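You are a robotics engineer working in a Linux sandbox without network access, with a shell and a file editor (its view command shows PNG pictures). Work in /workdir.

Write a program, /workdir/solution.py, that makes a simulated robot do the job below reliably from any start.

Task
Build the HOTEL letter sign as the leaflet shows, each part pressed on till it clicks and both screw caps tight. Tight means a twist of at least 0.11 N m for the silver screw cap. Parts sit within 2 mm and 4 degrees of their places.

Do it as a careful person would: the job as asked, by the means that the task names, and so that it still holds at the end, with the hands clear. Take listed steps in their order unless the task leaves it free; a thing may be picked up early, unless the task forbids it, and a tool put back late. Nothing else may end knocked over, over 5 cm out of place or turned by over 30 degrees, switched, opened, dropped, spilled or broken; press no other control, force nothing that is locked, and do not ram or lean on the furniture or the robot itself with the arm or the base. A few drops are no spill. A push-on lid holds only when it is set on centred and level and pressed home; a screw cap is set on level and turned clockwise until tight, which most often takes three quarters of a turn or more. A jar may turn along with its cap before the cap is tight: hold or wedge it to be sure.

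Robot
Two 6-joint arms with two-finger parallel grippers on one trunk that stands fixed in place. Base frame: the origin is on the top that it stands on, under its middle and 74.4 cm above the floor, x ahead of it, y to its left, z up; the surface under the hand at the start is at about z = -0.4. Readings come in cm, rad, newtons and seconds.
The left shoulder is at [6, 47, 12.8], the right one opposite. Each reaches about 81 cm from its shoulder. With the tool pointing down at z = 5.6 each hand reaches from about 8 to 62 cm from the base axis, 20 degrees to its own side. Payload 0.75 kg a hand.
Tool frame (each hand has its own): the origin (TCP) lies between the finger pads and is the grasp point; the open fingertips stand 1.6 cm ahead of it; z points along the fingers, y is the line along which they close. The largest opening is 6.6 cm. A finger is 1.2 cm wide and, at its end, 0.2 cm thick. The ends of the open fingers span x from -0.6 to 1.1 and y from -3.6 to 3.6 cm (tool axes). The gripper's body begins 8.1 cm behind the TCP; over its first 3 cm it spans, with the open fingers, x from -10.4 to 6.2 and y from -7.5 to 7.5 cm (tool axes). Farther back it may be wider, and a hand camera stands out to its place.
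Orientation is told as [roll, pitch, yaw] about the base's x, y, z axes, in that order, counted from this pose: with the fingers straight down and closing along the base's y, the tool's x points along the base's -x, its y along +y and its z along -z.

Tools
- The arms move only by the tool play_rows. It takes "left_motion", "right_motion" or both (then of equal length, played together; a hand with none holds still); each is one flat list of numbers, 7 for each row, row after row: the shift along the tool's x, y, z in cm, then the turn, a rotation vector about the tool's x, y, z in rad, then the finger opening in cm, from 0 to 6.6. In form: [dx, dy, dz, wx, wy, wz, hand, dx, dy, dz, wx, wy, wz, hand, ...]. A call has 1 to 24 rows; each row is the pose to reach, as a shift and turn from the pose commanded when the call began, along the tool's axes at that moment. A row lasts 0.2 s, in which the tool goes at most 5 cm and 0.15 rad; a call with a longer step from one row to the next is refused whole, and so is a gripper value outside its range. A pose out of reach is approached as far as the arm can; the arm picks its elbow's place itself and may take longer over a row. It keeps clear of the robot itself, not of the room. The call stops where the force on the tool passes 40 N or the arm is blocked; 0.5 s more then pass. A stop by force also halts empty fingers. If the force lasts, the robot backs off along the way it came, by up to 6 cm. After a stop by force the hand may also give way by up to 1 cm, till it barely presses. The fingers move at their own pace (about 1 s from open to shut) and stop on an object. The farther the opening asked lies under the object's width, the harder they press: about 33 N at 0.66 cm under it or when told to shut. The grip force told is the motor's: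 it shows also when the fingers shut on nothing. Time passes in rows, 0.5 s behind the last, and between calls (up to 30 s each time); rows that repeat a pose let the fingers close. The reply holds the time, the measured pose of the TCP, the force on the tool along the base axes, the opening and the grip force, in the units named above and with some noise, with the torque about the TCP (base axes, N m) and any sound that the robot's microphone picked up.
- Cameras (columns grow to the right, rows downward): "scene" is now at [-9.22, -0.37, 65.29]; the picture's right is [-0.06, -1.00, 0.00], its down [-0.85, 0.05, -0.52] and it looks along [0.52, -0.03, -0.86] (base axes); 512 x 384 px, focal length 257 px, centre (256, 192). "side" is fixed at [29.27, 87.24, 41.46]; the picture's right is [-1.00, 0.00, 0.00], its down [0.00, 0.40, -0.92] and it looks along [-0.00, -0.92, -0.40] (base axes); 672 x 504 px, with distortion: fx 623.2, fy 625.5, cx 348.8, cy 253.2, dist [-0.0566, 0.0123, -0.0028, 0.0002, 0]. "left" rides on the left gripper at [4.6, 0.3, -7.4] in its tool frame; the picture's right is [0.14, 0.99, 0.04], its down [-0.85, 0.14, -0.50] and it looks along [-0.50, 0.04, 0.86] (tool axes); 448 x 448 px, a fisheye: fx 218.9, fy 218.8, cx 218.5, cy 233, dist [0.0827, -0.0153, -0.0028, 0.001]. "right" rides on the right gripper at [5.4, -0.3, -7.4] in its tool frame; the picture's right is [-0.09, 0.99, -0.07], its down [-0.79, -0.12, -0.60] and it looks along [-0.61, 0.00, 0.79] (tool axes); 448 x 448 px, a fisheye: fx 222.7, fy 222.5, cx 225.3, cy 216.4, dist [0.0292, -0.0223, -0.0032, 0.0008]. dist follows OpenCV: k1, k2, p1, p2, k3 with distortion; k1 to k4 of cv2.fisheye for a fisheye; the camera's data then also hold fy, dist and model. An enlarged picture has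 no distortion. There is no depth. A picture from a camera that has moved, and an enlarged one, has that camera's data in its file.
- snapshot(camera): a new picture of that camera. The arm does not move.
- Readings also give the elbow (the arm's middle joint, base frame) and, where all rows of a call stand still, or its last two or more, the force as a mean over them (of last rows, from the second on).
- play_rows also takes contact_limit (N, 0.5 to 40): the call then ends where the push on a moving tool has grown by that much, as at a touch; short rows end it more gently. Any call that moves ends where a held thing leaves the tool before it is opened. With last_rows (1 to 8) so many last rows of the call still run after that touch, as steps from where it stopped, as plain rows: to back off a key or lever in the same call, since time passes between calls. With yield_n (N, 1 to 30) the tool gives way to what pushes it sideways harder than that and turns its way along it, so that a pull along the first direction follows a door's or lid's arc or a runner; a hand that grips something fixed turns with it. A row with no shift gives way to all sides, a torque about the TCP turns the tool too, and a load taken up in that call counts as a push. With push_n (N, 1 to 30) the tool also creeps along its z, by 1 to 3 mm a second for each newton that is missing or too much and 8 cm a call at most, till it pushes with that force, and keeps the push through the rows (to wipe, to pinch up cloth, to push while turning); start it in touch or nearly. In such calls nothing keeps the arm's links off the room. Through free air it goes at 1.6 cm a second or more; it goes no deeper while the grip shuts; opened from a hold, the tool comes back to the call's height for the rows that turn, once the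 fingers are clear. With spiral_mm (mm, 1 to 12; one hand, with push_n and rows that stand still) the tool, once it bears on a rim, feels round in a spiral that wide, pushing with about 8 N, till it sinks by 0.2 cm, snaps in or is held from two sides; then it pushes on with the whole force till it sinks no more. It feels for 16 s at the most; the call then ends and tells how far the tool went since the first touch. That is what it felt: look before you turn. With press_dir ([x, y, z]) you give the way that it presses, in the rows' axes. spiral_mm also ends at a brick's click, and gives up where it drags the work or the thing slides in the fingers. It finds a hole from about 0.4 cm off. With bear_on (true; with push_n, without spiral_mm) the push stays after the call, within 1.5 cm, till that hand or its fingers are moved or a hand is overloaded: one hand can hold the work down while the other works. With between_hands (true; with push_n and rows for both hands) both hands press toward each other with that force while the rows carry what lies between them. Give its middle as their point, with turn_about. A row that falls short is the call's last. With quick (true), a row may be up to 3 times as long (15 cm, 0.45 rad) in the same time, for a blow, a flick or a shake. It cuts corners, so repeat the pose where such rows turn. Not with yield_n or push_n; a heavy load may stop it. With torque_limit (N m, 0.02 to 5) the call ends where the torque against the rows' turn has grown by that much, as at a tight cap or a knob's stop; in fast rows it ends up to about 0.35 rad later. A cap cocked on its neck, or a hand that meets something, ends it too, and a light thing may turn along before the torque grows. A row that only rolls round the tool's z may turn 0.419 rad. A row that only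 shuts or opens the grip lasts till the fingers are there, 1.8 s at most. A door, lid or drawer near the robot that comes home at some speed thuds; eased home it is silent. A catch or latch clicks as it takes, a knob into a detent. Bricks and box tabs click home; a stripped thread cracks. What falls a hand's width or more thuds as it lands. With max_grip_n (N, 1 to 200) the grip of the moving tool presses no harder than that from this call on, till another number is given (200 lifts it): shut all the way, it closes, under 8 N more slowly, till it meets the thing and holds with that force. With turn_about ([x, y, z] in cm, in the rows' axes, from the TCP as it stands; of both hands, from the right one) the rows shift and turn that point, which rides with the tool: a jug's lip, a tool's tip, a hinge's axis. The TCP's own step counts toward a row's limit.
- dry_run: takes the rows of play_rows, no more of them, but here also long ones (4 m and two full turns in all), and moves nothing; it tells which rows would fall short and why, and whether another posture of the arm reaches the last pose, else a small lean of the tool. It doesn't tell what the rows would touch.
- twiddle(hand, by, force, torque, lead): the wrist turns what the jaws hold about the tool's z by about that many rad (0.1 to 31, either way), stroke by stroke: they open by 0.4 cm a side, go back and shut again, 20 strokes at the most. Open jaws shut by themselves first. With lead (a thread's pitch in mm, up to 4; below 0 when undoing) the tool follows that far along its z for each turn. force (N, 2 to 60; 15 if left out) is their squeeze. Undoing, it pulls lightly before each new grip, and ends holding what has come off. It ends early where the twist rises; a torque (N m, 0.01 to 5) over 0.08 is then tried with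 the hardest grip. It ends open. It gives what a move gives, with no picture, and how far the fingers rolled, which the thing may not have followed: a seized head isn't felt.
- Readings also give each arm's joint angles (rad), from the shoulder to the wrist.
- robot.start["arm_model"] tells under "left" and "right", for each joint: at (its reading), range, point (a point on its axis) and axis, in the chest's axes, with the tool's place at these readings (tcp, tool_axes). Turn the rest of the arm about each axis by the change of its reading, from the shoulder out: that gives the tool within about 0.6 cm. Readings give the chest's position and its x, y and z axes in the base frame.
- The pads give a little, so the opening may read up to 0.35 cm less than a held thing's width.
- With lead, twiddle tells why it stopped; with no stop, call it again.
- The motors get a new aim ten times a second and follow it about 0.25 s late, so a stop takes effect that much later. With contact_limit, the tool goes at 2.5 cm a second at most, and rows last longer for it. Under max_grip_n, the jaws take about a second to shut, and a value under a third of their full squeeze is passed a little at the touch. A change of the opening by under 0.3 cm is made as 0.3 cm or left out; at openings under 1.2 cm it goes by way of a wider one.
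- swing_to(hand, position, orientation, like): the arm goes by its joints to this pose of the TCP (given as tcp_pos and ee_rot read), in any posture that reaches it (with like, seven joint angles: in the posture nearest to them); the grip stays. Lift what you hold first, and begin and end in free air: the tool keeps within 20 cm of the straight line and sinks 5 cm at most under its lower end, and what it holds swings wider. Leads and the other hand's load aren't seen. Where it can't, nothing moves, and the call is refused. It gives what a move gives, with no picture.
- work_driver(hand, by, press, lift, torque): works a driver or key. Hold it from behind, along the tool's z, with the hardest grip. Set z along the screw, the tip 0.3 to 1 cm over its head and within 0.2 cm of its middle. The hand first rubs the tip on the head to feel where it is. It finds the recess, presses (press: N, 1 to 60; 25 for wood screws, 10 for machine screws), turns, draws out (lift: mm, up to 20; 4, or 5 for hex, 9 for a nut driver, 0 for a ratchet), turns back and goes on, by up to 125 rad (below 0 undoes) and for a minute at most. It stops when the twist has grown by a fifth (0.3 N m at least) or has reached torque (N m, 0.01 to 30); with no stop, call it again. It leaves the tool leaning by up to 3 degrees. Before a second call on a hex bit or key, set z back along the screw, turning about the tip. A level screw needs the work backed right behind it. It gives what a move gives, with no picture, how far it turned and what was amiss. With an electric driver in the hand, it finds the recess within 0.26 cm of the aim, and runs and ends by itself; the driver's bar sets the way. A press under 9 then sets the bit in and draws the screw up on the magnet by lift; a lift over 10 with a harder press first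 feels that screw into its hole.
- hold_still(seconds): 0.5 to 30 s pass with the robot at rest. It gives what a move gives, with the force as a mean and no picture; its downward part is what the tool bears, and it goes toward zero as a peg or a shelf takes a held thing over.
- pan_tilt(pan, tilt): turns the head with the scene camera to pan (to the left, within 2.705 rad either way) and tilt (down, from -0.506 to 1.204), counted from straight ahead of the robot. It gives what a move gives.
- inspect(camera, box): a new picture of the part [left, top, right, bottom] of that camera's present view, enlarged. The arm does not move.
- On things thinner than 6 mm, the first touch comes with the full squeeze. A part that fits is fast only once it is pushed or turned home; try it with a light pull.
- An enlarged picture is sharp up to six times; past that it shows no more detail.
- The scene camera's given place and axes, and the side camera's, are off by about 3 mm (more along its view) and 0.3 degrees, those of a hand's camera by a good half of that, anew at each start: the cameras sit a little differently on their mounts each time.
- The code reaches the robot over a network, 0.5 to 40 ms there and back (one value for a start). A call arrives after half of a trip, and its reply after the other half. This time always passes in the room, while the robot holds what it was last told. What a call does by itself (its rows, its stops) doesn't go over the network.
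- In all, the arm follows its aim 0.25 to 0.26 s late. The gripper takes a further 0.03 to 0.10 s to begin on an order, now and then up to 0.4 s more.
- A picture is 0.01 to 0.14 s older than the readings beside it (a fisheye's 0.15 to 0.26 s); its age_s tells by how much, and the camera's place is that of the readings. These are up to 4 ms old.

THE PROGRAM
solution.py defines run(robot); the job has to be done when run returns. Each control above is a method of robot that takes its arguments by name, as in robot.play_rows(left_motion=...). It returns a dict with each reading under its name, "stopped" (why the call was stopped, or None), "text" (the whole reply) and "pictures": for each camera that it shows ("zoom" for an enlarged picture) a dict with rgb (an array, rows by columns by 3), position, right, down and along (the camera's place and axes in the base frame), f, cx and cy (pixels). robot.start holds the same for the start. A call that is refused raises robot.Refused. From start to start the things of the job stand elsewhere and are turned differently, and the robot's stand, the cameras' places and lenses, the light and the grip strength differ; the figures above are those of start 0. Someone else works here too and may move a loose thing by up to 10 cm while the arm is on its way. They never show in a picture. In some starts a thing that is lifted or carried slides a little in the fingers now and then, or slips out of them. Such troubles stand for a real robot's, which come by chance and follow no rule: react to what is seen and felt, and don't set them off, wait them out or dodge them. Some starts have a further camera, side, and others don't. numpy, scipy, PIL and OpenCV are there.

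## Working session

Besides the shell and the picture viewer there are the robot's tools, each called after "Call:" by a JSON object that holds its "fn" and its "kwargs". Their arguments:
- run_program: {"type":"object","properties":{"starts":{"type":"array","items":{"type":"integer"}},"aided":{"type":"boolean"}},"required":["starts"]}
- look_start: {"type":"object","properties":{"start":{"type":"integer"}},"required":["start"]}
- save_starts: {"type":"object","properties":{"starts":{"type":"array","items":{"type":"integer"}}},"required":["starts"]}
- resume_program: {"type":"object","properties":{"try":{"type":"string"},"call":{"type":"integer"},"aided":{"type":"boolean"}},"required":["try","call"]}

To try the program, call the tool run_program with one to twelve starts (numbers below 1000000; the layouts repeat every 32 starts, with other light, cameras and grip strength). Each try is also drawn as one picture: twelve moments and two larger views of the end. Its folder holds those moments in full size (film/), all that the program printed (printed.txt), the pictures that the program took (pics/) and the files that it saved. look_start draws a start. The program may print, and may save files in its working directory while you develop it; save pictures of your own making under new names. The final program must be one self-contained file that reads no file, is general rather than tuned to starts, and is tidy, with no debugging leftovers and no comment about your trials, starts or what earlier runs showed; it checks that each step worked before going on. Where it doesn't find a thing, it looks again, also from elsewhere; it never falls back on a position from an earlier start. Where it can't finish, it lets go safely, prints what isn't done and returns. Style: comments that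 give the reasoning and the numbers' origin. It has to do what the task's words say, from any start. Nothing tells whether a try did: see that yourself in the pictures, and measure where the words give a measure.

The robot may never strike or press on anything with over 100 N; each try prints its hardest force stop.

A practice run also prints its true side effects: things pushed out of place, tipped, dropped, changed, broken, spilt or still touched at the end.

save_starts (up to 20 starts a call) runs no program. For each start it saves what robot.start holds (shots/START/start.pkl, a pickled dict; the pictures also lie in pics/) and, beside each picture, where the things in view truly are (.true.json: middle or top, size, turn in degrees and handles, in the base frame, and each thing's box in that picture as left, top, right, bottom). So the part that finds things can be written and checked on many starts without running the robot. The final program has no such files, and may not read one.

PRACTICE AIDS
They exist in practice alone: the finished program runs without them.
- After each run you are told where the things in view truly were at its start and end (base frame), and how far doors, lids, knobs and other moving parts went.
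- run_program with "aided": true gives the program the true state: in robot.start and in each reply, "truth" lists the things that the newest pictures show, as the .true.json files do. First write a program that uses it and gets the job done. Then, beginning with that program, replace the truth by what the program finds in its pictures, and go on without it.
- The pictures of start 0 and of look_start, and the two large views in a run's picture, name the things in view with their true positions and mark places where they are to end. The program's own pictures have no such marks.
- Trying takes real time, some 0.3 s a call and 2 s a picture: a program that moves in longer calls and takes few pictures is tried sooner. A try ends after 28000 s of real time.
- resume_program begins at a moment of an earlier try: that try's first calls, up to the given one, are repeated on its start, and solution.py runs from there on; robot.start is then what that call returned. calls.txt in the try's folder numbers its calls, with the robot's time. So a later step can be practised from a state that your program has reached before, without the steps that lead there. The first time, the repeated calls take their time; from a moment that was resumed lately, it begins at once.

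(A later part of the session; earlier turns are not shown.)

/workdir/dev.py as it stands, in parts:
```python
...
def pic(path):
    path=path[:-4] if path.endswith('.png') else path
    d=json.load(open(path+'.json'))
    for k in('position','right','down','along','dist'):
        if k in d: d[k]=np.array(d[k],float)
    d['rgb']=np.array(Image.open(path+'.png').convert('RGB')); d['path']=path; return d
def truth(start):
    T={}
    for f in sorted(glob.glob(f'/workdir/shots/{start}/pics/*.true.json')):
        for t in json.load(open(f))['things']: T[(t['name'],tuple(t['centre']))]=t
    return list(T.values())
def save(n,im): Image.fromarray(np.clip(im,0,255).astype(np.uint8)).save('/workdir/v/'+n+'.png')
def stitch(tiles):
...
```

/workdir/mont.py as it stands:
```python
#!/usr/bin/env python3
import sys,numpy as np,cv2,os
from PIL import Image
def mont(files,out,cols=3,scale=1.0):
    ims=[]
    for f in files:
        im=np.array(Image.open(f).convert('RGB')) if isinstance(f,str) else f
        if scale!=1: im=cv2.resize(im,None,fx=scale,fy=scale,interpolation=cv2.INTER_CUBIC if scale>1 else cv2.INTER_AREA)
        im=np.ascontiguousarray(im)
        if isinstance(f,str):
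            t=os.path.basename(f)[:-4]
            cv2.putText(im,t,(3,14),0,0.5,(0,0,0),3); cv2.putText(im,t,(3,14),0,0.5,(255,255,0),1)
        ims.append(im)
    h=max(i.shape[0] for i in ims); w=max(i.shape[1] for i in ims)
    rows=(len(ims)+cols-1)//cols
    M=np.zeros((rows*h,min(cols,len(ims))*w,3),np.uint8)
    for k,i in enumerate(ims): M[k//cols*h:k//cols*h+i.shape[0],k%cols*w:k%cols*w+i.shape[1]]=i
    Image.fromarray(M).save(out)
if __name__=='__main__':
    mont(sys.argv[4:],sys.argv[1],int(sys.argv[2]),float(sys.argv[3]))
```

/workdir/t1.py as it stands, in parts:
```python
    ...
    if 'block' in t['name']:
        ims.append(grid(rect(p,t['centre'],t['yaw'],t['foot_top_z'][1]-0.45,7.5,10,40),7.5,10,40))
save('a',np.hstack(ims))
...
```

View /workdir/v/a.png

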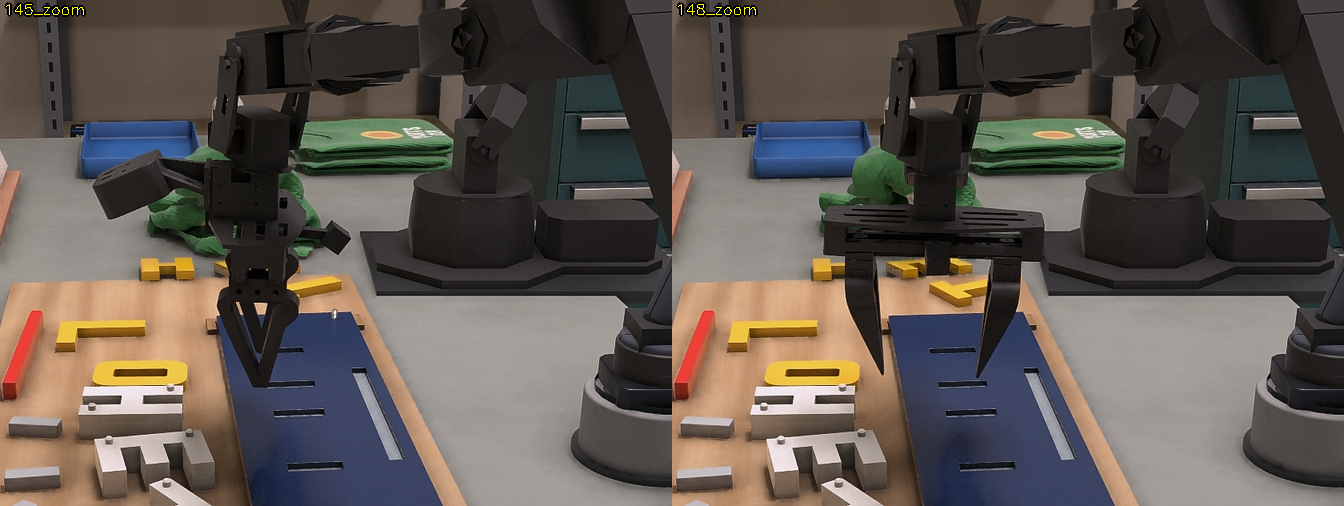

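```bash
cd /workdir; python3 -c "
from dev import *
for s in (0,5):
  L=pickle.load(open(f'runs/005_start{s}/log.pkl','rb'))
  for h in ('left','right'):
    k=0
    for n,a,q,t in L:
      if h+'_motion' in a:
        k+=1
        if k<8 or k==23: print(h,q['cmd'][0],np.array(q[h+'_tcp_pos'])-q['cmd'][0],np.array(q[h+'_ee_rot'])-q['cmd'][1],q[h+'_joint angles'],q['stopped'],[x for x in q['text'].split('\n') if not x.startswith(('left_','right_','chest','head','t:'))], [x for x in q if x.startswith(h)][9:],q[h+'_gripper_width'],q[h+'_grasp_force'])
"
```

```text
left [29.166 13.613  9.009] [-0.196 -0.043 -0.409] [ 0.005  0.005 -0.003] [0.969, 0.25, 0.0, 1.726, 0.002, 1.175, 0.963] None ["left joints allow a turn about the tool's z of: [4.014, -2.094]"] ["left joints allow a turn about the tool's z of"] 6.59 0.1
left [27.927 10.176 10.864] [-0.107  0.544 -0.914] [ 0.02   0.012 -0.002] [1.03, 0.295, 0.0, 1.609, 0.002, 1.26, 1.026] None ["left joints allow a turn about the tool's z of: [4.014, -1.92]"] ["left joints allow a turn about the tool's z of"] 6.59 0.1
left [32.549  2.068 10.308] [-0.039  0.572 -1.068] [ 0.024  0.016 -0.002] [1.031, 0.634, 0.0, 1.08, 0.002, 1.457, 1.03] None ["left joints allow a turn about the tool's z of: [4.014, -1.92]"] ["left joints allow a turn about the tool's z of"] 3.0 0.2
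left [28.349 -9.247 10.822] [ 1.351  3.617 -1.162] [ 0.018  0.009 -0.003] [1.147, 1.038, 0.0, 0.305, 0.0, 1.817, 1.143] None ['left hand out of reach, approached as far as the arm can: row 5 (row 5: the arm is stretched; short by 1.7 cm and 0.0 rad)', "left joints allow a turn about the tool's z of: [4.189, -1.92]"] ["left joints allow a turn about the tool's z of"] 1.2 0.0
left [32.505 -5.149 11.396] [ 1.005  3.539 -2.576] [0.037 0.021 0.   ] [1.056, 0.867, 0.0, 0.665, 0.0, 1.651, 1.054] None ["left joints allow a turn about the tool's z of: [4.014, -1.92]"] ["left joints allow a turn about the tool's z of"] 0.0 25.9
left [32.147  2.154  9.938] [ 0.903  3.476 -1.998] [0.03  0.021 0.   ] [0.991, 0.562, 0.0, 1.25, 0.002, 1.367, 0.99] None ["left joints allow a turn about the tool's z of: [4.014, -1.92]"] ["left joints allow a turn about the tool's z of"] 6.59 0.1
left [23.622  4.458 13.437] [ 1.408  3.672 -1.617] [ 0.03   0.016 -0.001] [1.115, 0.314, 0.0, 1.517, 0.003, 1.344, 1.15] None ["left joints allow a turn about the tool's z of: [4.189, -1.745]"] ["left joints allow a turn about the tool's z of"] 6.59 0.0
left [28 -3 10] [ 1.19  3.89 -1.08] [0.026 0.012 0.007] [1.105, 0.632, 0.0, 1.093, 0.0, 1.445, 1.11] None ["left joints allow a turn about the tool's z of: [4.014, -1.92]"] ["left joints allow a turn about the tool's z of"] 6.59 0.1
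right [23.536  1.309  9.987] [-0.456 -0.689 -0.927] [-0.024  0.011  0.003] [1.225, 0.588, 0.0, 1.164, 0.002, 1.415, 1.22] None ["right joints allow a turn about the tool's z of: [1.745, -4.189]"] ["right joints allow a turn about the tool's z of"] 6.59 0.0
right [ 30.074 -20.207  13.423] [-0.044  0.007 -0.613] [-0.02   0.019  0.   ] [0.84, 0.072, 0.0, 1.822, 0.002, 1.276, 0.836] None ["right joints allow a turn about the tool's z of: [2.094, -3.84]"] ["right joints allow a turn about the tool's z of"] 6.59 0.1
right [ 30.358 -18.695  12.827] [-0.118 -0.505 -0.577] [-0.021  0.019  0.   ] [0.853, 0.106, 0.0, 1.796, 0.002, 1.267, 0.852] None ["right joints allow a turn about the tool's z of: [2.094, -3.84]"] ["right joints allow a turn about the tool's z of"] 3.0 0.1
right [28.838  1.041  8.929] [-0.178 -0.481 -0.899] [-0.026  0.014  0.002] [1.126, 0.684, 0.0, 1.03, 0.002, 1.457, 1.122] None ["right joints allow a turn about the tool's z of: [1.92, -4.189]"] ["right joints allow a turn about the tool's z of"] 1.2 0.0
right [ 26.13  -14.526  11.679] [-0.22   0.006 -1.089] [-0.023  0.012  0.   ] [1.021, 0.161, 0.0, 1.784, -0.002, 1.223, 1.019] None ["right joints allow a turn about the tool's z of: [1.92, -4.014]"] ["right joints allow a turn about the tool's z of"] 0.0 25.5
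right [27.623 -1.267 13.929] [-0.053 -0.443 -1.019] [-0.025  0.014 -0.002] [1.126, 0.553, 0.0, 1.096, 0.003, 1.52, 1.126] None ["right joints allow a turn about the tool's z of: [1.92, -4.189]"] ["right joints allow a turn about the tool's z of"] 6.59 0.2
right [27.495  0.507 13.889] [-0.025 -0.477 -0.989] [-0.011  0.025 -0.011] [1.141, 0.62, 0.0, 0.983, 0.002, 1.569, 0.403] None ["right joints allow a turn about the tool's z of: [2.618, -3.316]"] ["right joints allow a turn about the tool's z of"] 6.59 0.1
right [28 -3 10] [-0.38 -2.3  -0.96] [-0.024  0.009 -0.024] [1.093, 0.457, 0.0, 1.386, -0.002, 1.325, 1.117] None ["right joints allow a turn about the tool's z of: [1.92, -4.189]"] ["right joints allow a turn about the tool's z of"] 6.59 0.1
left [29.166 13.613  9.009] [-0.226 -0.103 -0.259] [0.007 0.003 0.002] [0.97, 0.248, 0.0, 1.723, 0.0, 1.178, 0.97] None ["left joints allow a turn about the tool's z of: [4.014, -2.094]"] ["left joints allow a turn about the tool's z of"] 6.6 0.1
left [27.927 10.176 10.864] [-0.077  0.504 -0.754] [ 0.017  0.011 -0.002] [1.03, 0.295, 0.0, 1.606, 0.0, 1.262, 1.026] None ["left joints allow a turn about the tool's z of: [4.014, -1.92]"] ["left joints allow a turn about the tool's z of"] 6.6 0.1
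left [32.549  2.068 10.308] [-0.049  0.502 -1.018] [ 0.021  0.012 -0.003] [1.033, 0.632, 0.0, 1.08, 0.0, 1.456, 1.03] None ["left joints allow a turn about the tool's z of: [4.014, -1.92]"] ["left joints allow a turn about the tool's z of"] 2.99 0.1
left [28.349 -9.247 10.822] [ 1.251  3.607 -1.272] [ 0.024  0.007 -0.005] [1.15, 1.065, 0.0, 0.257, -0.002, 1.845, 1.145] None ['left hand out of reach, approached as far as the arm can: row 5 (row 5: the arm is stretched; short by 1.6 cm and 0.0 rad)', "left joints allow a turn about the tool's z of: [4.189, -1.92]"] ["left joints allow a turn about the tool's z of"] 1.21 0.0
left [32.505 -5.149 11.396] [ 1.115  3.579 -2.426] [0.037 0.017 0.005] [1.054, 0.867, 0.0, 0.661, -0.002, 1.655, 1.058] None ["left joints allow a turn about the tool's z of: [4.014, -1.92]"] ["left joints allow a turn about the tool's z of"] 0.0 25.3
left [32.147  2.154  9.938] [ 0.993  3.486 -1.908] [0.031 0.019 0.   ] [0.991, 0.562, 0.0, 1.246, 0.0, 1.37, 0.99] None ["left joints allow a turn about the tool's z of: [4.014, -1.92]"] ["left joints allow a turn about the tool's z of"] 6.6 0.0
left [23.622  4.458 13.437] [ 1.378  3.522 -1.587] [ 0.026  0.013 -0.007] [1.117, 0.316, 0.0, 1.513, 0.002, 1.342, 1.147] None ["left joints allow a turn about the tool's z of: [4.189, -1.745]"] ["left joints allow a turn about the tool's z of"] 6.6 0.0
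left [28 -3 10] [ 1.21  3.86 -1.21] [0.025 0.007 0.01 ] [1.107, 0.634, 0.0, 1.096, -0.003, 1.438, 1.117] None ["left joints allow a turn about the tool's z of: [4.014, -1.92]"] ["left joints allow a turn about the tool's z of"] 6.6 0.1
right [23.536  1.309  9.987] [-0.026 -0.469 -0.957] [-0.024  0.011  0.003] [1.218, 0.604, 0.0, 1.14, 0.003, 1.426, 1.213] None ["right joints allow a turn about the tool's z of: [1.745, -4.189]"] ["right joints allow a turn about the tool's z of"] 6.6 0.0
right [ 30.074 -20.207  13.423] [-0.154  0.007 -0.933] [-0.018  0.016 -0.002] [0.841, 0.072, 0.0, 1.834, 0.002, 1.26, 0.841] None ["right joints allow a turn about the tool's z of: [2.094, -3.84]"] ["right joints allow a turn about the tool's z of"] 6.6 0.1
right [ 30.358 -18.695  12.827] [-0.118 -0.585 -0.657] [-0.014  0.014 -0.003] [0.852, 0.099, 0.0, 1.808, 0.002, 1.255, 0.853] None ["right joints allow a turn about the tool's z of: [2.094, -3.84]"] ["right joints allow a turn about the tool's z of"] 2.99 0.1
right [28.838  1.041  8.929] [ 0.052 -0.481 -0.959] [-0.019  0.01   0.002] [1.121, 0.682, 0.0, 1.035, 0.002, 1.445, 1.119] None ["right joints allow a turn about the tool's z of: [1.92, -4.189]"] ["right joints allow a turn about the tool's z of"] 1.21 0.1
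right [ 26.13  -14.526  11.679] [-0.38   0.086 -1.039] [-0.026  0.018  0.003] [1.025, 0.162, 0.0, 1.778, 0.002, 1.232, 1.019] None ["right joints allow a turn about the tool's z of: [1.92, -4.014]"] ["right joints allow a turn about the tool's z of"] 0.0 25.9
right [27.623 -1.267 13.929] [ 0.077 -0.513 -0.949] [-0.021  0.012 -0.002] [1.122, 0.55, 0.0, 1.1, 0.002, 1.517, 1.122] None ["right joints allow a turn about the tool's z of: [1.92, -4.189]"] ["right joints allow a turn about the tool's z of"] 6.6 0.0
right [27.495  0.507 13.889] [ 0.175 -0.447 -0.959] [-0.009  0.023 -0.011] [1.138, 0.621, 0.0, 0.976, 0.002, 1.569, 0.4] None ["right joints allow a turn about the tool's z of: [2.618, -3.316]"] ["right joints allow a turn about the tool's z of"] 6.6 0.0
right [28 -3 10] [-0.34 -2.33 -0.93] [-0.021  0.009 -0.025] [1.093, 0.456, 0.0, 1.389, -0.002, 1.321, 1.117] None ["right joints allow a turn about the tool's z of: [1.92, -4.189]"] ["right joints allow a turn about the tool's z of"] 6.6 0.0
```

```bash
cd /workdir
mkdir -p src; cat > src/a_geom.py <<'EOF'
import itertools

import cv2
import numpy as np

UP = np.array([0.0, 0.0, 1.0])


# --------------------------------------------------------------------------
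# Poses (4 x 4 matrices; cm and rad throughout)
# --------------------------------------------------------------------------

def norm(v):
    return np.linalg.norm(v, axis=-1)


def unit(v):
    v = np.asarray(v, float)
    return v / np.maximum(norm(v), 1e-9)[..., None]


def pose(shift=(0, 0, 0), turn=(0, 0, 0)):
    """The pose with that origin and that rotation vector (or matrix)."""
    T = np.eye(4)
    turn = np.asarray(turn, float)
    T[:3, :3] = turn if turn.ndim == 2 else cv2.Rodrigues(turn)[0]
    T[:3, 3] = shift
    return T


def flat(x, y, z, yaw):
    return pose((x, y, z), (0, 0, yaw))


def inv(T):
    return pose(-T[:3, :3].T @ T[:3, 3], T[:3, :3].T)


def apply(T, points):
    return np.asarray(points, float) @ T[:3, :3].T + T[:3, 3]


def turn_of(R):
    return cv2.Rodrigues(np.ascontiguousarray(R[:3, :3]))[0].ravel()


def yaw_of(T):
    return np.arctan2(T[1, 0], T[0, 0])


def tilt_of(T):
    return np.arccos(np.clip(T[2, 2], -1, 1))


def gap(A, B):
    """Shift and turn (in the outer frame's axes) that lead from A to B."""
    return np.r_[B[:3, 3] - A[:3, 3], turn_of(B[:3, :3] @ A[:3, :3].T)]


def moved(T, step):
    """The inverse of gap: moved(A, gap(A, B)) is B."""
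    return pose(T[:3, 3] + step[:3], pose(turn=step[3:])[:3, :3] @ T[:3, :3])


def raised(T, height):
    return pose((0, 0, height)) @ T


def levelled(T):
    """T turned so that its axis nearest to the vertical is vertical."""
    k = np.argmax(abs(T[2, :3]))
    axis = np.cross(T[:3, k] * np.sign(T[2, k]), UP)
    return moved(T, np.r_[0, 0, 0, unit(axis) * np.arcsin(norm(axis))])


# --------------------------------------------------------------------------
# Pictures
# --------------------------------------------------------------------------

class View:
    """A picture with its lens and its camera's pose T."""

    def __init__(self, picture):
        self.rgb = np.asarray(picture["rgb"], np.float32)
        axes = np.array([picture[k] for k in ("right", "down", "along")], float).T
        self.T = pose(picture["position"], turn_of(axes))
        self.f = np.array([picture["f"], picture.get("fy", picture["f"])])
        # The cameras count from a pixel's corner, OpenCV from its middle.
        self.centre = np.array([picture["cx"], picture["cy"]]) - 0.5
        self.fisheye = picture["dist"] if picture.get("model") == "fisheye" else None
        self.usable = np.ones(self.rgb.shape[:2], np.uint8)

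    def _bent(self, angle):
        k, a = self.fisheye, angle * angle
        return angle * (1 + a * (k[0] + a * (k[1] + a * (k[2] + a * k[3]))))

    def project(self, points):
        c = (points - self.T[:3, 3]) @ self.T[:3, :3]
        if self.fisheye is None:
            return c[..., :2] / np.maximum(c[..., 2:], 0.01) * self.f + self.centre
        r = np.maximum(norm(c[..., :2]), 1e-9)
        angle = np.minimum(np.arctan2(r, c[..., 2]), 1.6)
        return c[..., :2] * (self._bent(angle) / r)[..., None] * self.f + self.centre

    def on_level(self, pixels, z):
        """Where the rays of a pinhole picture meet the height z."""
        p = (np.asarray(pixels, float) - self.centre) / self.f
        rays = np.concatenate([p, np.ones_like(p[..., :1])], -1) @ self.T[:3, :3].T
        return self.T[:3, 3] + rays * ((z - self.T[2, 3]) / rays[..., 2])[..., None]

    def sample(self, pixels, image=None):
        """Colours (or the values of another image) at pixel positions."""
        image = self.rgb if image is None else image
        spots = np.asarray(pixels, np.float32).reshape(-1, 2)
        # cv2.remap takes no side longer than 32767.
        grid = np.resize(spots, (len(spots) // 512 + 1, 512, 2))
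        values = cv2.remap(image, grid, None, cv2.INTER_LINEAR)
        values = values.reshape((-1,) + image.shape[2:])[:len(spots)]
        return values.reshape(np.shape(pixels)[:-1] + image.shape[2:])

    def shows(self, pixels):
        return self.sample(pixels, self.usable) > 0
EOF
cat > t3.py <<'EOF'
from dev import *
exec(open('src/a_geom.py').read())
for s in (0,5,8,24):
  fs=sorted(glob.glob(f'runs/005_start{s}/pics/*.png'))
  for i,f in enumerate(fs):
    if 'zoom' in f and ('left' in fs[i-1] or 'right' in fs[i-1]):
        pz=pic(f)
        if pz['rgb'].shape[0]!=448: continue
        a=View(pic(fs[i-1])); z=View(pz)
        uv=np.stack(np.meshgrid(np.arange(448.),np.arange(448.)),-1)
        w=a.sample(a.project(z.on_level(uv,-5)))
        g=lambda x:cv2.GaussianBlur(x.mean(2),(0,0),2)
        M=np.eye(2,3,dtype='f4'); cc,M=cv2.findTransformECC(g(w),g(z.rgb),M,cv2.MOTION_AFFINE)
        print(s,f[-12:],z.f/a.f,z.centre,a.centre,gap(a.T,z.T),M[:,:2].ravel(),M@[224,224,1]-224,a.project(z.on_level([[0,0],[447,447],[224,224]],-5)).ravel())
        if s==0: save('a',np.hstack([w,z.rgb,a.rgb]))
EOF
python3 t3.py
```

```text
0 067_zoom.png [1.817 1.818] [193.8 350.9] [218.  232.5] [0. 0. 0. 0. 0. 0.] [0.999 0.    0.001 1.002] [ 0.378 -0.186] [130.699  74.502 343.715 280.192 234.193 164.488]
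0 203_zoom.png [1.815 1.817] [210.9 313.6] [224.8 215.9] [0. 0. 0. 0. 0. 0.] [0.999 0.001 0.001 1.005] [ 0.187 -0.619] [130.536  75.859 340.219 281.055 231.91  167.313]
5 069_zoom.png [1.847 1.848] [202.1 337.9] [221.2 227. ] [0. 0. 0. 0. 0. 0.] [ 0.999  0.    -0.     1.001] [ 0.295 -0.02 ] [130.516  75.455 341.552 280.59  232.826 166.564]
5 204_zoom.png [1.838 1.838] [182.3 324.1] [213.6 220.2] [0. 0. 0. 0. 0. 0.] [ 0.998  0.    -0.     1.001] [0.171 0.097] [130.878  73.199 341.372 279.498 235.878 166.746]
8 068_zoom.png [1.839 1.841] [206.  351.1] [222.7 233.1] [ 0.01  0.    0.    0.   -0.    0.  ] [ 1.003 -0.001  0.004  1.001] [0.901 0.883] [130.413  76.042 342.555 280.814 232.259 165.759]
8 204_zoom.png [1.832 1.834] [194.4 327.7] [218.3 222. ] [0. 0. 0. 0. 0. 0.] [0.999 0.    0.001 1.   ] [0.235 0.388] [130.676  74.429 341.496 280.13  234.16  166.489]
24 068_zoom.png [1.797 1.798] [223.  358.8] [229.4 236.9] [0. 0. 0. 0. 0. 0.] [0.999 0.001 0.    1.001] [ 0.083 -0.085] [130.238  77.43  343.87  281.951 229.941 164.018]
24 204_zoom.png [1.83  1.831] [181.7 360.8] [213.1 236.9] [0. 0. 0. 0. 0. 0.] [ 0.999 -0.001  0.002  1.003] [0.806 0.333] [130.792  73.598 344.398 279.525 235.573 164.282]
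```

View /workdir/v/a.png

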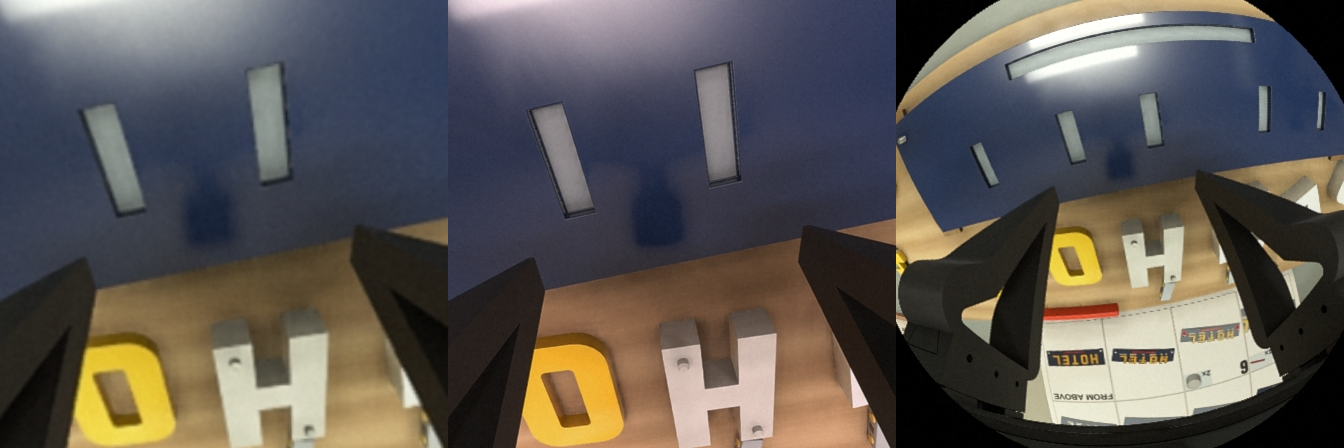

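```bash
cd /workdir; cat > src/b_shapes.py <<'EOF'


# --------------------------------------------------------------------------
# Shapes. The sizes are those of a kit of medium size, measured by fitting
# these outlines to close-up pictures. A kit is larger or smaller as a whole,
# by a factor that the program finds for itself.
# --------------------------------------------------------------------------

SIZE = dict(
    plate_x=22.30, plate_y=6.20, plate_z=1.05,     # half length, half width, thickness
    pitch=7.41, row_y=1.25, groove_y=-4.60,        # letter spacing; letter and bar lines
    play=0.04, slot_z=0.50, groove_z=0.50,         # the recesses' clearance and depths
    stud_x=20.75, stud_y=-4.45, stud_r=0.29, stud_z=0.85,
    letter_x=2.66, letter_y=3.80,                  # half width, half height
    stem=1.78, beam=1.60, e_beam=2.10,             # stroke widths; end of the E's middle beam
    o_outer=1.70, o_inner=0.35,                    # the O's corner radii
    block_z=2.10, face_z=0.95,
    peg_y=2.87, peg_r=0.28, peg_z=0.40,
    module_x=0.57, module_y=1.90, module_z=1.30,
    led_y=1.10, led_r=0.33, led_z=0.06, chip=0.25,
    bar_x=8.55, bar_y=0.57, bar_z=1.61, bevel=0.10,
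    cap_r=1.05, cap_z=1.50,
)
LETTERS = "HOTEL"
OUTER, INNER, SMOOTH, PRINTED = range(4)           # kinds of edges


def hull(bottom, top):
    """The six planes of the solid between two rectangles (x0, x1, y0, y1, z)."""
    a, b = np.array(bottom, float), np.array(top, float)
    lean = (b[:4] - a[:4]) / (b[4] - a[4])
    normals = unit([(-1, 0, lean[0]), (1, 0, -lean[1]), (0, -1, lean[2]), (0, 1, -lean[3]),
                    (0, 0, -1), (0, 0, 1)])
    through = [a[[0, 2, 4]], a[[1, 3, 4]]] * 2 + [a[[0, 2, 4]], b[[0, 2, 4]]]
    return np.c_[normals, -(normals * through).sum(1)]


def rectangle(x, y, hx, hy):
    return [(x - hx, y - hy), (x + hx, y - hy), (x + hx, y + hy), (x - hx, y + hy)]


def circle(x, y, r, n=16):
    return [(x + r * np.cos(a), y + r * np.sin(a)) for a in np.arange(n) * 2 * np.pi / n]


def rounded(hx, hy, r, n):
    return [(x + r * np.cos(a), y + r * np.sin(a))
            for k, (x, y) in enumerate(rectangle(0, 0, hx - r, hy - r))
            for a in (k + 2 + np.linspace(0, 1, n)) * np.pi / 2]


class Shape:
    """Points along a thing's edges (for pictures) and the solids that fill it."""

    def __init__(self, step, bevel=0.0):
        self.step, self.bevel = step, bevel
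        self.rows, self.hulls = [], []

    def edge(self, a, b, normals, spans, kind):
        """An edge between two faces, given by their normals and their extent from it."""
        a, b = np.array(a, float), np.array(b, float)
        n = max(1, round(norm(b - a) / self.step))
        for u in (np.arange(n) + 0.5) / n:
            self.rows.append(np.r_[a + u * (b - a), (b - a) / n, np.ravel(normals),
                                   np.ravel(spans), kind])

    def wall(self, outline, z0, z1, foot=OUTER):
        """An upright wall; the material lies to the left of the outline."""
        p = np.c_[outline, np.zeros(len(outline))]
        along = np.roll(p, -1, 0) - p
        out = unit(np.cross(along, UP))
        height = UP * (z1 - z0)
        for i, a in enumerate(p + UP * z0):
            b = a + along[i]
            self.edge(a + height, b + height, (UP, out[i]), (-out[i], -height), OUTER)
            if foot == OUTER:
                self.edge(a, b, (-UP, out[i]), (-out[i], height), OUTER)
            elif foot == INNER:
                self.edge(a, b, (UP, out[i]), (out[i], height), INNER)
            normals = (out[i - 1], out[i])
            if np.cross(*normals)[2] > 0:
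                if np.dot(*normals) > 0.5:
                    self.edge(a, a + height, normals, unit((-along[i - 1], along[i])), SMOOTH)
                else:
                    self.edge(a, a + height, normals, (-along[i - 1], along[i]), OUTER)

    def mark(self, outline, z):
        p = np.c_[outline, np.full(len(outline), z)]
        for a, b in zip(p, np.roll(p, -1, 0)):
            out = unit(np.cross(b - a, UP))
            self.edge(a, b, (UP, UP), (-out, out), PRINTED)

    def box(self, x0, x1, y0, y1, z0, z1):
        self.hulls.append(hull((x0, x1, y0, y1, z0), (x0, x1, y0, y1, z1)))

    def done(self, scale=1.0):
        rows = np.reshape(self.rows, (-1, 19))
        self.points, self.tangents = rows[:, :3] * scale, rows[:, 3:6] * scale
        self.normals = rows[:, 6:12].reshape(-1, 2, 3)
        self.spans = rows[:, 12:18].reshape(-1, 2, 3) * scale
        self.kinds = rows[:, 18]
        self.hulls = np.reshape(self.hulls, (-1, 6, 4)) * [1, 1, 1, scale]
        self.half = abs(self.points).max(0, initial=0)
        return self

    def distance(self, points):
        """A lower bound of the points' distance from the solid, negative inside."""
        if not len(self.hulls):
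            return np.full(np.shape(points)[:-1], np.inf)
        d = points @ self.hulls[..., :3].reshape(-1, 3).T + self.hulls[..., 3].ravel()
        return d.reshape(d.shape[:-1] + self.hulls.shape[:2]).max(-1).min(-1)


def letter_strokes(letter):
    """A letter's outlines, the rectangles that cover it, and its pegs' places."""
    x, y, stem, beam = (SIZE[k] for k in ("letter_x", "letter_y", "stem", "beam"))
    a, b, c, t, e = x - stem, y - beam, beam / 2, stem / 2, SIZE["e_beam"]
    px, py = x - t, SIZE["peg_y"]
    left, right, top, bottom = (-x, -a, -y, y), (a, x, -y, y), (-x, x, b, y), (-x, x, -y, -b)
    if letter == "H":
        return ([[(-x, -y), (-a, -y), (-a, -c), (a, -c), (a, -y), (x, -y), (x, y), (a, y),
                  (a, c), (-a, c), (-a, y), (-x, y)]],
                [left, right, (-x, x, -c, c)], [(-px, py), (px, -py)])
    if letter == "O":
        cut = SIZE["o_outer"] / 2
        return ([rounded(x, y, SIZE["o_outer"], 7), rounded(a, b, SIZE["o_inner"], 3)[::-1]],
                [(-x, -a, cut - y, y - cut), (a, x, cut - y, y - cut),
                 (cut - x, x - cut, b, y), (cut - x, x - cut, -y, -b)], [(0, y - c), (0, c - y)])
    if letter == "T":
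        return ([[(-t, -y), (t, -y), (t, b), (x, b), (x, y), (-x, y), (-x, b), (-t, b)]],
                [(-t, t, -y, y), top], [(0, py), (0, -py)])
    if letter == "E":
        return ([[(-x, -y), (x, -y), (x, -b), (-a, -b), (-a, -c), (e, -c), (e, c), (-a, c),
                  (-a, b), (x, b), (x, y), (-x, y)]],
                [left, top, bottom, (-x, e, -c, c)], [(-px, py), (-px, -py)])
    return ([[(-x, -y), (x, -y), (x, -b), (-a, -b), (-a, y), (-x, y)]],
            [left, bottom], [(-px, py), (px, c - y)])


def letter_shape(letter, kind):
    shape, z = Shape(0.2), SIZE[kind + "_z"] / 2
    outlines, strokes, pegs = letter_strokes(letter)
    for outline in outlines:
        shape.wall(outline, -z, z)
    for stroke in strokes:
        shape.box(*stroke, -z, z)
    r = SIZE["peg_r"]
    for x, y in pegs if kind == "block" else ():
        shape.box(x - r, x + r, y - r, y + r, z, z + SIZE["peg_z"])
    return shape


def brick_shape(kind):
    x, y, z = SIZE[kind + "_x"], SIZE[kind + "_y"], SIZE[kind + "_z"] / 2
    shape = Shape(0.12 if kind == "module" else 0.2, SIZE["bevel"])
    shape.wall(rectangle(0, 0, x, y), -z, z)
    shape.box(-x, x, -y, y, -z, z)
    if kind == "module":
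        shape.mark(rectangle(0, 0, SIZE["chip"], SIZE["chip"]), z)
        for side in (-1, 1):
            shape.mark(circle(0, side * SIZE["led_y"], SIZE["led_r"]), z + SIZE["led_z"] / 2)
    return shape


def cap_shape():
    shape, r, z = Shape(0.12), SIZE["cap_r"], SIZE["cap_z"] / 2
    shape.wall(circle(0, 0, r, 48), -z, z)
    for a in np.radians((15, 35, 55, 75)):
        shape.box(-r * np.cos(a), r * np.cos(a), -r * np.sin(a), r * np.sin(a), -z, z)
    return shape


def slot_x(i):
    """A module sits under its letter's left stem, or under the T's only one."""
    stem = 0 if LETTERS[i] == "T" else SIZE["stem"] / 2 - SIZE["letter_x"]
    return (i - 2) * SIZE["pitch"] + stem


def plate_shape():
    """The plate: origin in the middle of its top, x as one reads, y up the letters."""
    s, shape = SIZE, Shape(0.2)
    x, y, z = s["plate_x"], s["plate_y"], s["plate_z"]
    shape.wall(rectangle(0, 0, x, y), -z, 0)
    slots = [rectangle(slot_x(i), s["row_y"], s["module_x"] + s["play"], s["module_y"] + s["play"])
             for i in range(5)]
    groove = [rectangle(0, s["groove_y"], s["bar_x"] + s["play"], s["bar_y"] + s["play"])]
    y0 = -y
    for recesses, depth in ((groove, s["groove_z"]), (slots, s["slot_z"])):
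        x0, low, high = -x, recesses[0][0][1], recesses[0][2][1]
        shape.box(-x, x, y0, low, -z, 0)
        for recess in recesses:
            shape.wall(recess[::-1], -depth, 0, foot=INNER)
            shape.box(x0, recess[0][0], low, high, -z, 0)
            x0 = recess[1][0]
        shape.box(x0, x, low, high, -z, 0)
        y0 = high
    shape.box(-x, x, y0, y, -z, 0)
    for side in (-1, 1):
        x, y, r = side * s["stud_x"], s["stud_y"], s["stud_r"]
        shape.wall(circle(x, y, r, 12), 0, s["stud_z"])
        shape.box(x - r * 0.7, x + r * 0.7, y - r * 0.7, y + r * 0.7, 0, s["stud_z"])
    return shape


def kit_shapes(scale):
    shapes = {("plate", ""): plate_shape(), ("module", ""): brick_shape("module"),
              ("bar", ""): brick_shape("bar"), ("cap", ""): cap_shape()}
    for kind, letter in itertools.product(("block", "face"), LETTERS):
        shapes[kind, letter] = letter_shape(letter, kind)
    return {key: shape.done(scale) for key, shape in shapes.items()}


class Body:
    """A shape at a pose."""

    def __init__(self, shape, T, kind="", letter=""):
        self.shape, self.T, self.kind, self.letter = shape, T, kind, letter

    def at(self, T):
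        return Body(self.shape, T, self.kind, self.letter)

    def points(self):
        return apply(self.T, self.shape.points)

    def distance(self, points):
        return self.shape.distance(apply(inv(self.T), points))
EOF
cat > src/c_fit.py <<'EOF'


# --------------------------------------------------------------------------
# Fitting shapes to the edges in pictures
# --------------------------------------------------------------------------

def hidden(eye, points, bodies):
    """Which points have one of the bodies between them and the eye."""
    out = np.zeros(len(points), bool)
    for body in bodies:
        if not len(body.shape.hulls):
            continue
        start = apply(inv(body.T), eye)
        rays = (points - eye) @ body.T[:3, :3]
        near = np.flatnonzero(norm(np.cross(unit(rays), start)) < norm(body.shape.half) + 0.5)
        # The rays end 0.5 mm early, so that a face doesn't hide its own edge.
        rays = rays[near] - 0.05 * unit(rays[near])
        planes = body.shape.hulls
        height = planes[..., :3] @ start + planes[..., 3]
        rate = np.einsum("ni,kji->nkj", rays, planes[..., :3]) + 1e-12
        crossing = -height / rate
        enter = np.where(rate < 0, crossing, 0).max(-1)
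        leave = np.where(rate > 0, crossing, 1).min(-1)
        out[near] |= (enter < leave).any(-1)
    return out


def visible_edges(view, bodies, others=(), spacing=3.0):
    """Points and tangents of the bodies' edges that the view can show."""
    eye, points, tangents = view.T[:3, 3], [], []
    for body in bodies:
        shape, R = body.shape, body.T[:3, :3]
        p, t, normals = body.points(), shape.tangents @ R.T, shape.normals @ R.T
        sight = unit(eye - p)
        front = np.einsum("nfi,ni->nf", normals, sight) > 0
        outline, crease = front[:, 0] != front[:, 1], front.all(1)
        keep = np.select([shape.kinds == OUTER, shape.kinds == SMOOTH],
                         [outline | crease, outline], crease)
        pixels = view.project(p)
        along = view.project(p + t) - pixels
        # Thin the points to the spacing (golden-ratio steps spread them evenly).
        keep &= np.arange(len(p)) * 0.618034 % 1 < norm(along) / spacing
        keep &= view.shows(pixels)
        # The two edges of a face that looks 1 to 3 px wide blur into one
        # between them, so neither is used.
        across = (view.project(p[:, None] + 0.1 * shape.spans @ R.T) - pixels[:, None]) * 10
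        width = abs(np.einsum("nfi,ni->nf", across, unit(along)[:, ::-1] * [1, -1]))
        keep &= ~(front & (width > 1) & (width < 3)).any(1) | (shape.kinds >= SMOOTH)
        if shape.bevel:
            corner = normals.sum(1) * (shape.kinds == OUTER)[:, None]
            side = unit(np.cross(t, sight))
            side *= np.sign((side * corner).sum(1))[:, None]
            p = p + shape.bevel * (np.where(outline[:, None], side, unit(corner)) - corner)
        points.append(p[keep])
        tangents.append(unit(t[keep]))
    points, tangents = np.vstack(points), np.vstack(tangents)
    seen = ~hidden(eye, points, list(bodies) + list(others))
    return points[seen], tangents[seen]


def in_picture(view, points, tangents):
    pixels = view.project(points)
    return pixels, unit(view.project(points + 0.01 * tangents) - pixels)


def nearest_edges(view, pixels, along, reach):
    """For each point, the offset (px) to the likeliest edge across it, and its strength."""
    across = along[:, ::-1] * [1, -1]
    offsets = np.arange(-reach - 2, reach + 2.1, 0.5)
    spots = (pixels[:, None, None] + offsets[:, None, None] * across[:, None, None]
             + np.array([-1.5, 0, 1.5])[:, None] * along[:, None, None])
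    profile = view.sample(spots).mean(2)
    slope = norm(profile[:, 4:] + profile[:, 3:-1] - profile[:, 1:-3] - profile[:, :-4]) / 3
    before, here, after = slope[:, :-2], slope[:, 1:-1], slope[:, 2:]
    place = offsets[3:-3] + 0.25 * (before - after) / np.minimum(before + after - 2 * here, -1e-6)
    # Edges count by their contrast, so that shade doesn't weaken them.
    contrast = here / (profile.mean((1, 2))[:, None] + 30)
    strength = contrast ** 2 / (contrast ** 2 + 0.06 ** 2) * (here >= before) * (here > after)
    best = (strength * contrast ** 0.3 * np.exp(-(place / reach) ** 2)).argmax(1)
    rows = np.arange(len(best))
    return np.clip(place[rows, best], -reach - 1, reach + 1), strength[rows, best]


class Fit:
    """A pose, its standard errors, and the share and number of edge points that agree."""

    def __init__(self, T, information, score, count):
        self.T, self.score, self.count = T, score, count
        self.information = information
        self.error = np.sqrt(np.diag(np.linalg.inv(information + 1e-6 * np.eye(6))))


def refine(sights, T, prior, stiffness, reaches=(5, 4, 3, 2, 2, 2)):
    """Moves the pose T until its edges lie on those in the pictures.

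    sights: (view, points, tangents), the edges given in T's own frame.
    stiffness: the inverse covariance of gap(prior, T).
    """
    for reach in reaches:
        information, pull, agreement = np.zeros((6, 6)), np.zeros(6), [np.zeros(0)]
        for view, points, tangents in sights:
            if not len(points):
                continue
            p = apply(T, points)
            pixels, along = in_picture(view, p, tangents @ T[:3, :3].T)
            offset, strength = nearest_edges(view, pixels, along, reach)
            strength = strength * view.shows(pixels)
            shifts = (view.project(p[:, None] + 0.01 * np.eye(3)) - pixels[:, None]) * 100
            rate = np.einsum("nki,ni->nk", shifts, along[:, ::-1] * [1, -1])
            rate = np.c_[rate, np.cross(p - T[:3, 3], rate)]
            # A point is taken as good to 1 px: neighbours share most of their error.
            weight = strength / (1 + (offset / (0.55 * reach)) ** 2) ** 2
            information += rate.T @ (rate * weight[:, None])
            pull += rate.T @ (weight * offset)
            agreement.append(np.minimum(1, 1.5 * strength) * np.exp(-(offset / 1.3) ** 4))
        step = np.linalg.solve(information + stiffness, pull + stiffness @ gap(T, prior))
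        T = moved(T, step)
    agreement = np.concatenate(agreement)
    return Fit(T, information, agreement.sum() / max(len(agreement), 1), agreement.sum())


def edge_field(rgb, blur):
    """Edge directions as doubled-angle vectors, which cancel out in clutter."""
    smooth = cv2.GaussianBlur(rgb, (0, 0), 0.8)
    gx, gy = (cv2.Sobel(smooth, cv2.CV_32F, k, 1 - k, scale=0.125) for k in (1, 0))
    xx, yy, xy = (gx * gx).sum(2), (gy * gy).sum(2), (gx * gy).sum(2)
    floor = (0.05 * (smooth.mean(2) + 30)) ** 2
    field = np.dstack([yy - xx, -2 * xy]) / (xx + yy + floor)[..., None]
    return cv2.GaussianBlur(field, (0, 0), blur)


def doubled(along):
    x, y = along[..., 0], along[..., 1]
    return np.stack([x * x - y * y, 2 * x * y], -1)


def slide(view, field, T, points, tangents, reach):
    """The best sideways shift of the edges within reach (px), and its score."""
    pixels, along = in_picture(view, apply(T, points), tangents @ T[:3, :3].T)
    steps = np.arange(-(reach // 2), reach // 2 + 1) * 2.0
    shifts = np.stack(np.meshgrid(steps, steps), -1).reshape(-1, 2)
    scores = (view.sample(pixels + shifts[:, None], field) * doubled(along)).sum(2).mean(1)
    return shifts[scores.argmax()], scores.max()


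def loose(shift, turn):
    """A stiffness from standard deviations (one number, or one for each axis)."""
    return np.diag(1 / np.r_[np.broadcast_to(shift, 3), np.broadcast_to(turn, 3)] ** 2)
EOF
cat >> dev.py <<'EOF'
def load(*names):
    return '\n'.join(open(f).read() for f in sorted(glob.glob('/workdir/src/*.py')) if not names or os.path.basename(f)[0] in names)
def draw(view,pts,k=2,im=None,col=(255,0,0)):
    if im is None: im=cv2.resize(view.rgb,None,fx=k,fy=k,interpolation=cv2.INTER_CUBIC).clip(0,255).astype('u1')
    for u in (view.project(pts)+.5)*k-.5:
        if 0<=u[0]<im.shape[1]-1 and 0<=u[1]<im.shape[0]-1: im[int(u[1]):int(u[1])+2,int(u[0]):int(u[0])+2]=col
    return im
EOF
cat > t4.py <<'EOF'
from dev import *
import time
exec(load(*'abc'))
def plate0(v,z,S):
    im=cv2.GaussianBlur(v.rgb,(0,0),1)
    m=((im[...,2]>im[...,0]*1.25)&(im[...,2]>im[...,1]*1.15)).astype('u1')
    c=max(cv2.findContours(m,cv2.RETR_EXTERNAL,cv2.CHAIN_APPROX_NONE)[0],key=cv2.contourArea)[:,0]
    (x,y),(w,h),a=cv2.minAreaRect(v.on_level(c,z)[:,:2].astype('f4'))
    a=np.radians(a if w>h else a+90)%np.pi-np.pi
    b=Body(S['plate',''],flat(x,y,z,a),'plate')
    for r in ((8,6,5,4),(3,2,2,2)):
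        p,t=visible_edges(v,[b]); f=refine([(v,apply(inv(b.T),p),t@b.T[:3,:3])],b.T,b.T,loose((5,5,.001),(.02,.02,1)),r); b.T=f.T
    return b,f
def locate(v,bodies,others=()):
    T0=v.T.copy(); field=edge_field(v.rgb,2)
    p,t=visible_edges(v,bodies,others,8); best=(-1,)
    E=pose(v.T[:3,3]); q=p-E[:3,3]
    for roll in np.arange(-.09,.1,.03):
        st=np.arange(-.13,.131,.013); W=np.array([(a,b,roll) for a in st for b in st])@v.T[:3,:3].T
        Rs=np.array([pose(turn=w)[:3,:3] for w in W])
        px,al=in_picture(v,q@Rs.transpose(0,2,1)+E[:3,3],t@Rs.transpose(0,2,1))
        sc=(v.sample(px,field)*doubled(al)).sum(2).mean(1)
        if sc.max()>best[0]: best=(sc.max(),W[sc.argmax()])
    v.T=moved(v.T,np.r_[0,0,0,-best[1]])
    for r in ((8,6,5,4),(3,3,2),(2,2)):
        p,t=visible_edges(v,bodies,others); E=pose(v.T[:3,3])
        f=refine([(v,p-E[:3,3],t)],E,E,loose(1,.1),r); v.T=E@inv(f.T)@v.T
    return f
def world(run,s):
    v=View(stitch([pic(f) for f in sorted(glob.glob(f'runs/{run}_start{s}/pics/*zoom.png'))[:8]]))
    T=truth(s); bar=[t for t in T if 'bar' in t['name']][0]; k=bar['size'][0]/17.1
    S=kit_shapes(k); z=bar['foot_top_z'][0]+1.05*k
    pl,f=plate0(v,z,S)
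    p,t=visible_edges(v,[pl]); f=refine([(v,apply(inv(pl.T),p),t@pl.T[:3,:3])],pl.T,pl.T,loose(5,(.02,.02,1))); pl.T=f.T
    print(s,'plate',pl.T[:3,3],z,pl.T[:2,2],f.score,f.error)
    B=[pl]
    for t in T:
        w=t['name'].split(); kind=w[-1]; L=w[2].upper() if len(w)==4 else ''
        if t['tilt']: continue
        c=np.array(t['centre'])-[0,0,0.23 if kind=='block' else 0]+[0,0,pl.T[2,3]-z]
        B.append(Body(S[kind,L],flat(*c,np.radians(t['yaw'])),kind,L))
    field=edge_field(v.rgb,1.5)
    for b in B[1:]:
        p,t=visible_edges(v,[b]); sh,_=slide(v,field,np.eye(4),p,t,20)
        b.T[:3,3]=v.on_level(v.project(b.T[:3,3])+sh,b.T[2,3])
        p,t=visible_edges(v,[b],B); f=refine([(v,apply(inv(b.T),p),t@b.T[:3,:3])],b.T,b.T,loose((1,1,.01),(.003,.003,1))); b.T=f.T; b.score=f.score
    print([round(b.score,2) for b in B[1:]])
    return v,B,k
def handview(f):
    h=View(pic(f))
    h.usable=cv2.erode((cv2.GaussianBlur(h.rgb.max(2),(0,0),1.5)>45).astype('u1'),np.ones((5,5))) | cv2.morphologyEx((h.rgb.max(2)>50).astype('u1'),cv2.MORPH_CLOSE,np.ones((1,1)))*0
    dark=cv2.morphologyEx((cv2.GaussianBlur(h.rgb.max(2),(0,0),1)<55).astype('u1'),cv2.MORPH_OPEN,np.ones((9,9)))
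    h.usable=1-cv2.dilate(dark,np.ones((9,9)))
    return h
if __name__=='__main__':
    ims=[]; D={}
    for s in (0,5,8,24):
        v,B,k=world('005',s); out=[]
        for fn in sorted(glob.glob(f'runs/005_start{s}/pics/*t.png'))[2:]:
            h=handview(fn); T0=h.T.copy(); t0=time.time(); f=locate(h,B)
            out.append((fn,T0,h.T,f.score,f.error))
            if len(out)%12==1: print(fn[-14:],gap(T0,h.T),round(f.score,2),int(f.count),round(time.time()-t0,2))
            if len(out)==9: ims.append(draw(h,visible_edges(h,B)[0],1.7))
        D[s]=dict(k=k,scene=v.T,bodies=[(b.kind,b.letter,b.T) for b in B],views=out)
    pickle.dump(D,open('cal.pkl','wb')); mont(ims,'v/a.png',2)
EOF
time python3 t4.py
```

```text
0 plate [23.79  -3.115  1.862] 1.4500000000000002 [ 0.01  -0.002] 0.9283969164137209 [0.008 0.006 0.016 0.001 0.001 0.001]
[np.float64(0.97), np.float64(0.96), np.float64(0.93), np.float64(0.9), np.float64(0.98), np.float64(0.94), np.float64(0.98), np.float64(0.98), np.float64(1.0), np.float64(0.79)]
s/015_left.png [-1.247 -0.103 -0.12  -0.016 -0.042 -0.042] 0.91 838 0.33
s/043_left.png [-0.865 -0.492  0.124 -0.011 -0.042 -0.036] 0.96 710 0.29
s/078_left.png [-1.338 -0.221 -0.195 -0.018 -0.04  -0.035] 0.94 998 0.38
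s/133_left.png [-1.348 -0.238 -0.167 -0.018 -0.041 -0.036] 0.96 996 0.38
/175_right.png [-0.324 -0.223  0.352  0.017  0.019  0.014] 0.92 1023 0.36
/202_right.png [-0.565 -0.289  0.369  0.019  0.013  0.009] 0.95 880 0.34
/254_right.png [-0.528 -0.271  0.38   0.019  0.013  0.009] 0.95 860 0.32
5 plate [26.672  2.586  1.873] 1.4991228070175437 [ 0.011 -0.003] 0.9021280466639979 [0.008 0.008 0.015 0.001 0.001 0.001]
[np.float64(0.96), np.float64(0.99), np.float64(0.91), np.float64(0.94), np.float64(0.96), np.float64(0.95), np.float64(0.94), np.float64(0.97), np.float64(0.98), np.float64(0.99), np.float64(0.97), np.float64(0.98), np.float64(0.7)]
s/016_left.png [-0.068  0.346  0.092  0.055  0.031  0.065] 0.36 336 0.35
s/044_left.png [ 0.167  0.71  -0.293  0.053  0.061  0.038] 0.54 547 0.37
s/079_left.png [-0.037  0.711  0.498  0.038  0.054  0.054] 0.55 512 0.3
s/134_left.png [-0.409  0.927  0.477  0.032  0.039  0.038] 0.63 591 0.31
/176_right.png [-0.165  0.725  0.495 -0.014  0.021 -0.022] 0.87 1072 0.37
/203_right.png [-0.069  0.838  0.392 -0.02   0.021 -0.03 ] 0.82 1022 0.4
/255_right.png [-0.069  0.824  0.387 -0.02   0.02  -0.029] 0.82 1026 0.41
8 plate [29.741 18.942  1.937] 1.9684210526315788 [ 0.008 -0.005] 0.9441496535780849 [0.015 0.007 0.027 0.001 0.001 0.001]
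[np.float64(0.95), np.float64(0.98), np.float64(0.94), np.float64(0.96), np.float64(0.96), np.float64(0.92), np.float64(0.93), np.float64(0.98), np.float64(0.92), np.float64(0.94), np.float64(0.93), np.float64(0.98), np.float64(0.99), np.float64(0.96), np.float64(0.99), np.float64(0.68)]
s/015_left.png [-0.171  0.153 -0.077 -0.026  0.03   0.06 ] 0.88 1144 0.46
s/043_left.png [-0.395  0.541 -0.4   -0.027  0.041  0.054] 0.91 986 0.37
s/079_left.png [-0.052  0.283  0.063 -0.027  0.037  0.049] 0.93 1049 0.4
s/134_left.png [-0.069  0.263  0.075 -0.026  0.037  0.05 ] 0.92 1006 0.39
/176_right.png [-0.419  0.021 -0.1    0.009  0.013 -0.   ] 0.93 933 0.37
/203_right.png [-0.535  0.274 -0.055  0.003  0.014 -0.007] 0.89 837 0.33
/255_right.png [-0.54   0.301 -0.043  0.003  0.014 -0.007] 0.91 881 0.32
24 plate [29.868 -4.132  1.236] 0.9377192982456141 [ 0.004 -0.008] 0.9210583682834276 [0.011 0.007 0.019 0.001 0.001 0.001]
[np.float64(0.96), np.float64(0.91), np.float64(0.89), np.float64(0.96), np.float64(0.98), np.float64(0.96), np.float64(0.88), np.float64(0.94), np.float64(0.92), np.float64(0.98), np.float64(0.99), np.float64(0.97), np.float64(0.98), np.float64(0.97)]
s/015_left.png [ 0.47  -0.155  0.362  0.044 -0.045  0.032] 0.84 724 0.34
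s/043_left.png [ 0.481  0.105  0.942  0.047 -0.04   0.04 ] 0.89 809 0.33
s/079_left.png [ 0.403 -0.269  0.171  0.04  -0.054  0.045] 0.9 1038 0.4
s/134_left.png [ 0.409 -0.282  0.161  0.04  -0.054  0.044] 0.89 1040 0.41
/176_right.png [ 1.113 -0.046  0.835 -0.005  0.022 -0.002] 0.89 1014 0.41
/203_right.png [ 0.937 -0.059  0.775 -0.006  0.02  -0.005] 0.85 998 0.39
/255_right.png [ 0.912 -0.062  0.78  -0.006  0.02  -0.005] 0.88 1003 0.4
real	2m3.536s
user	2m4.256s
sys	0m1.264s
```

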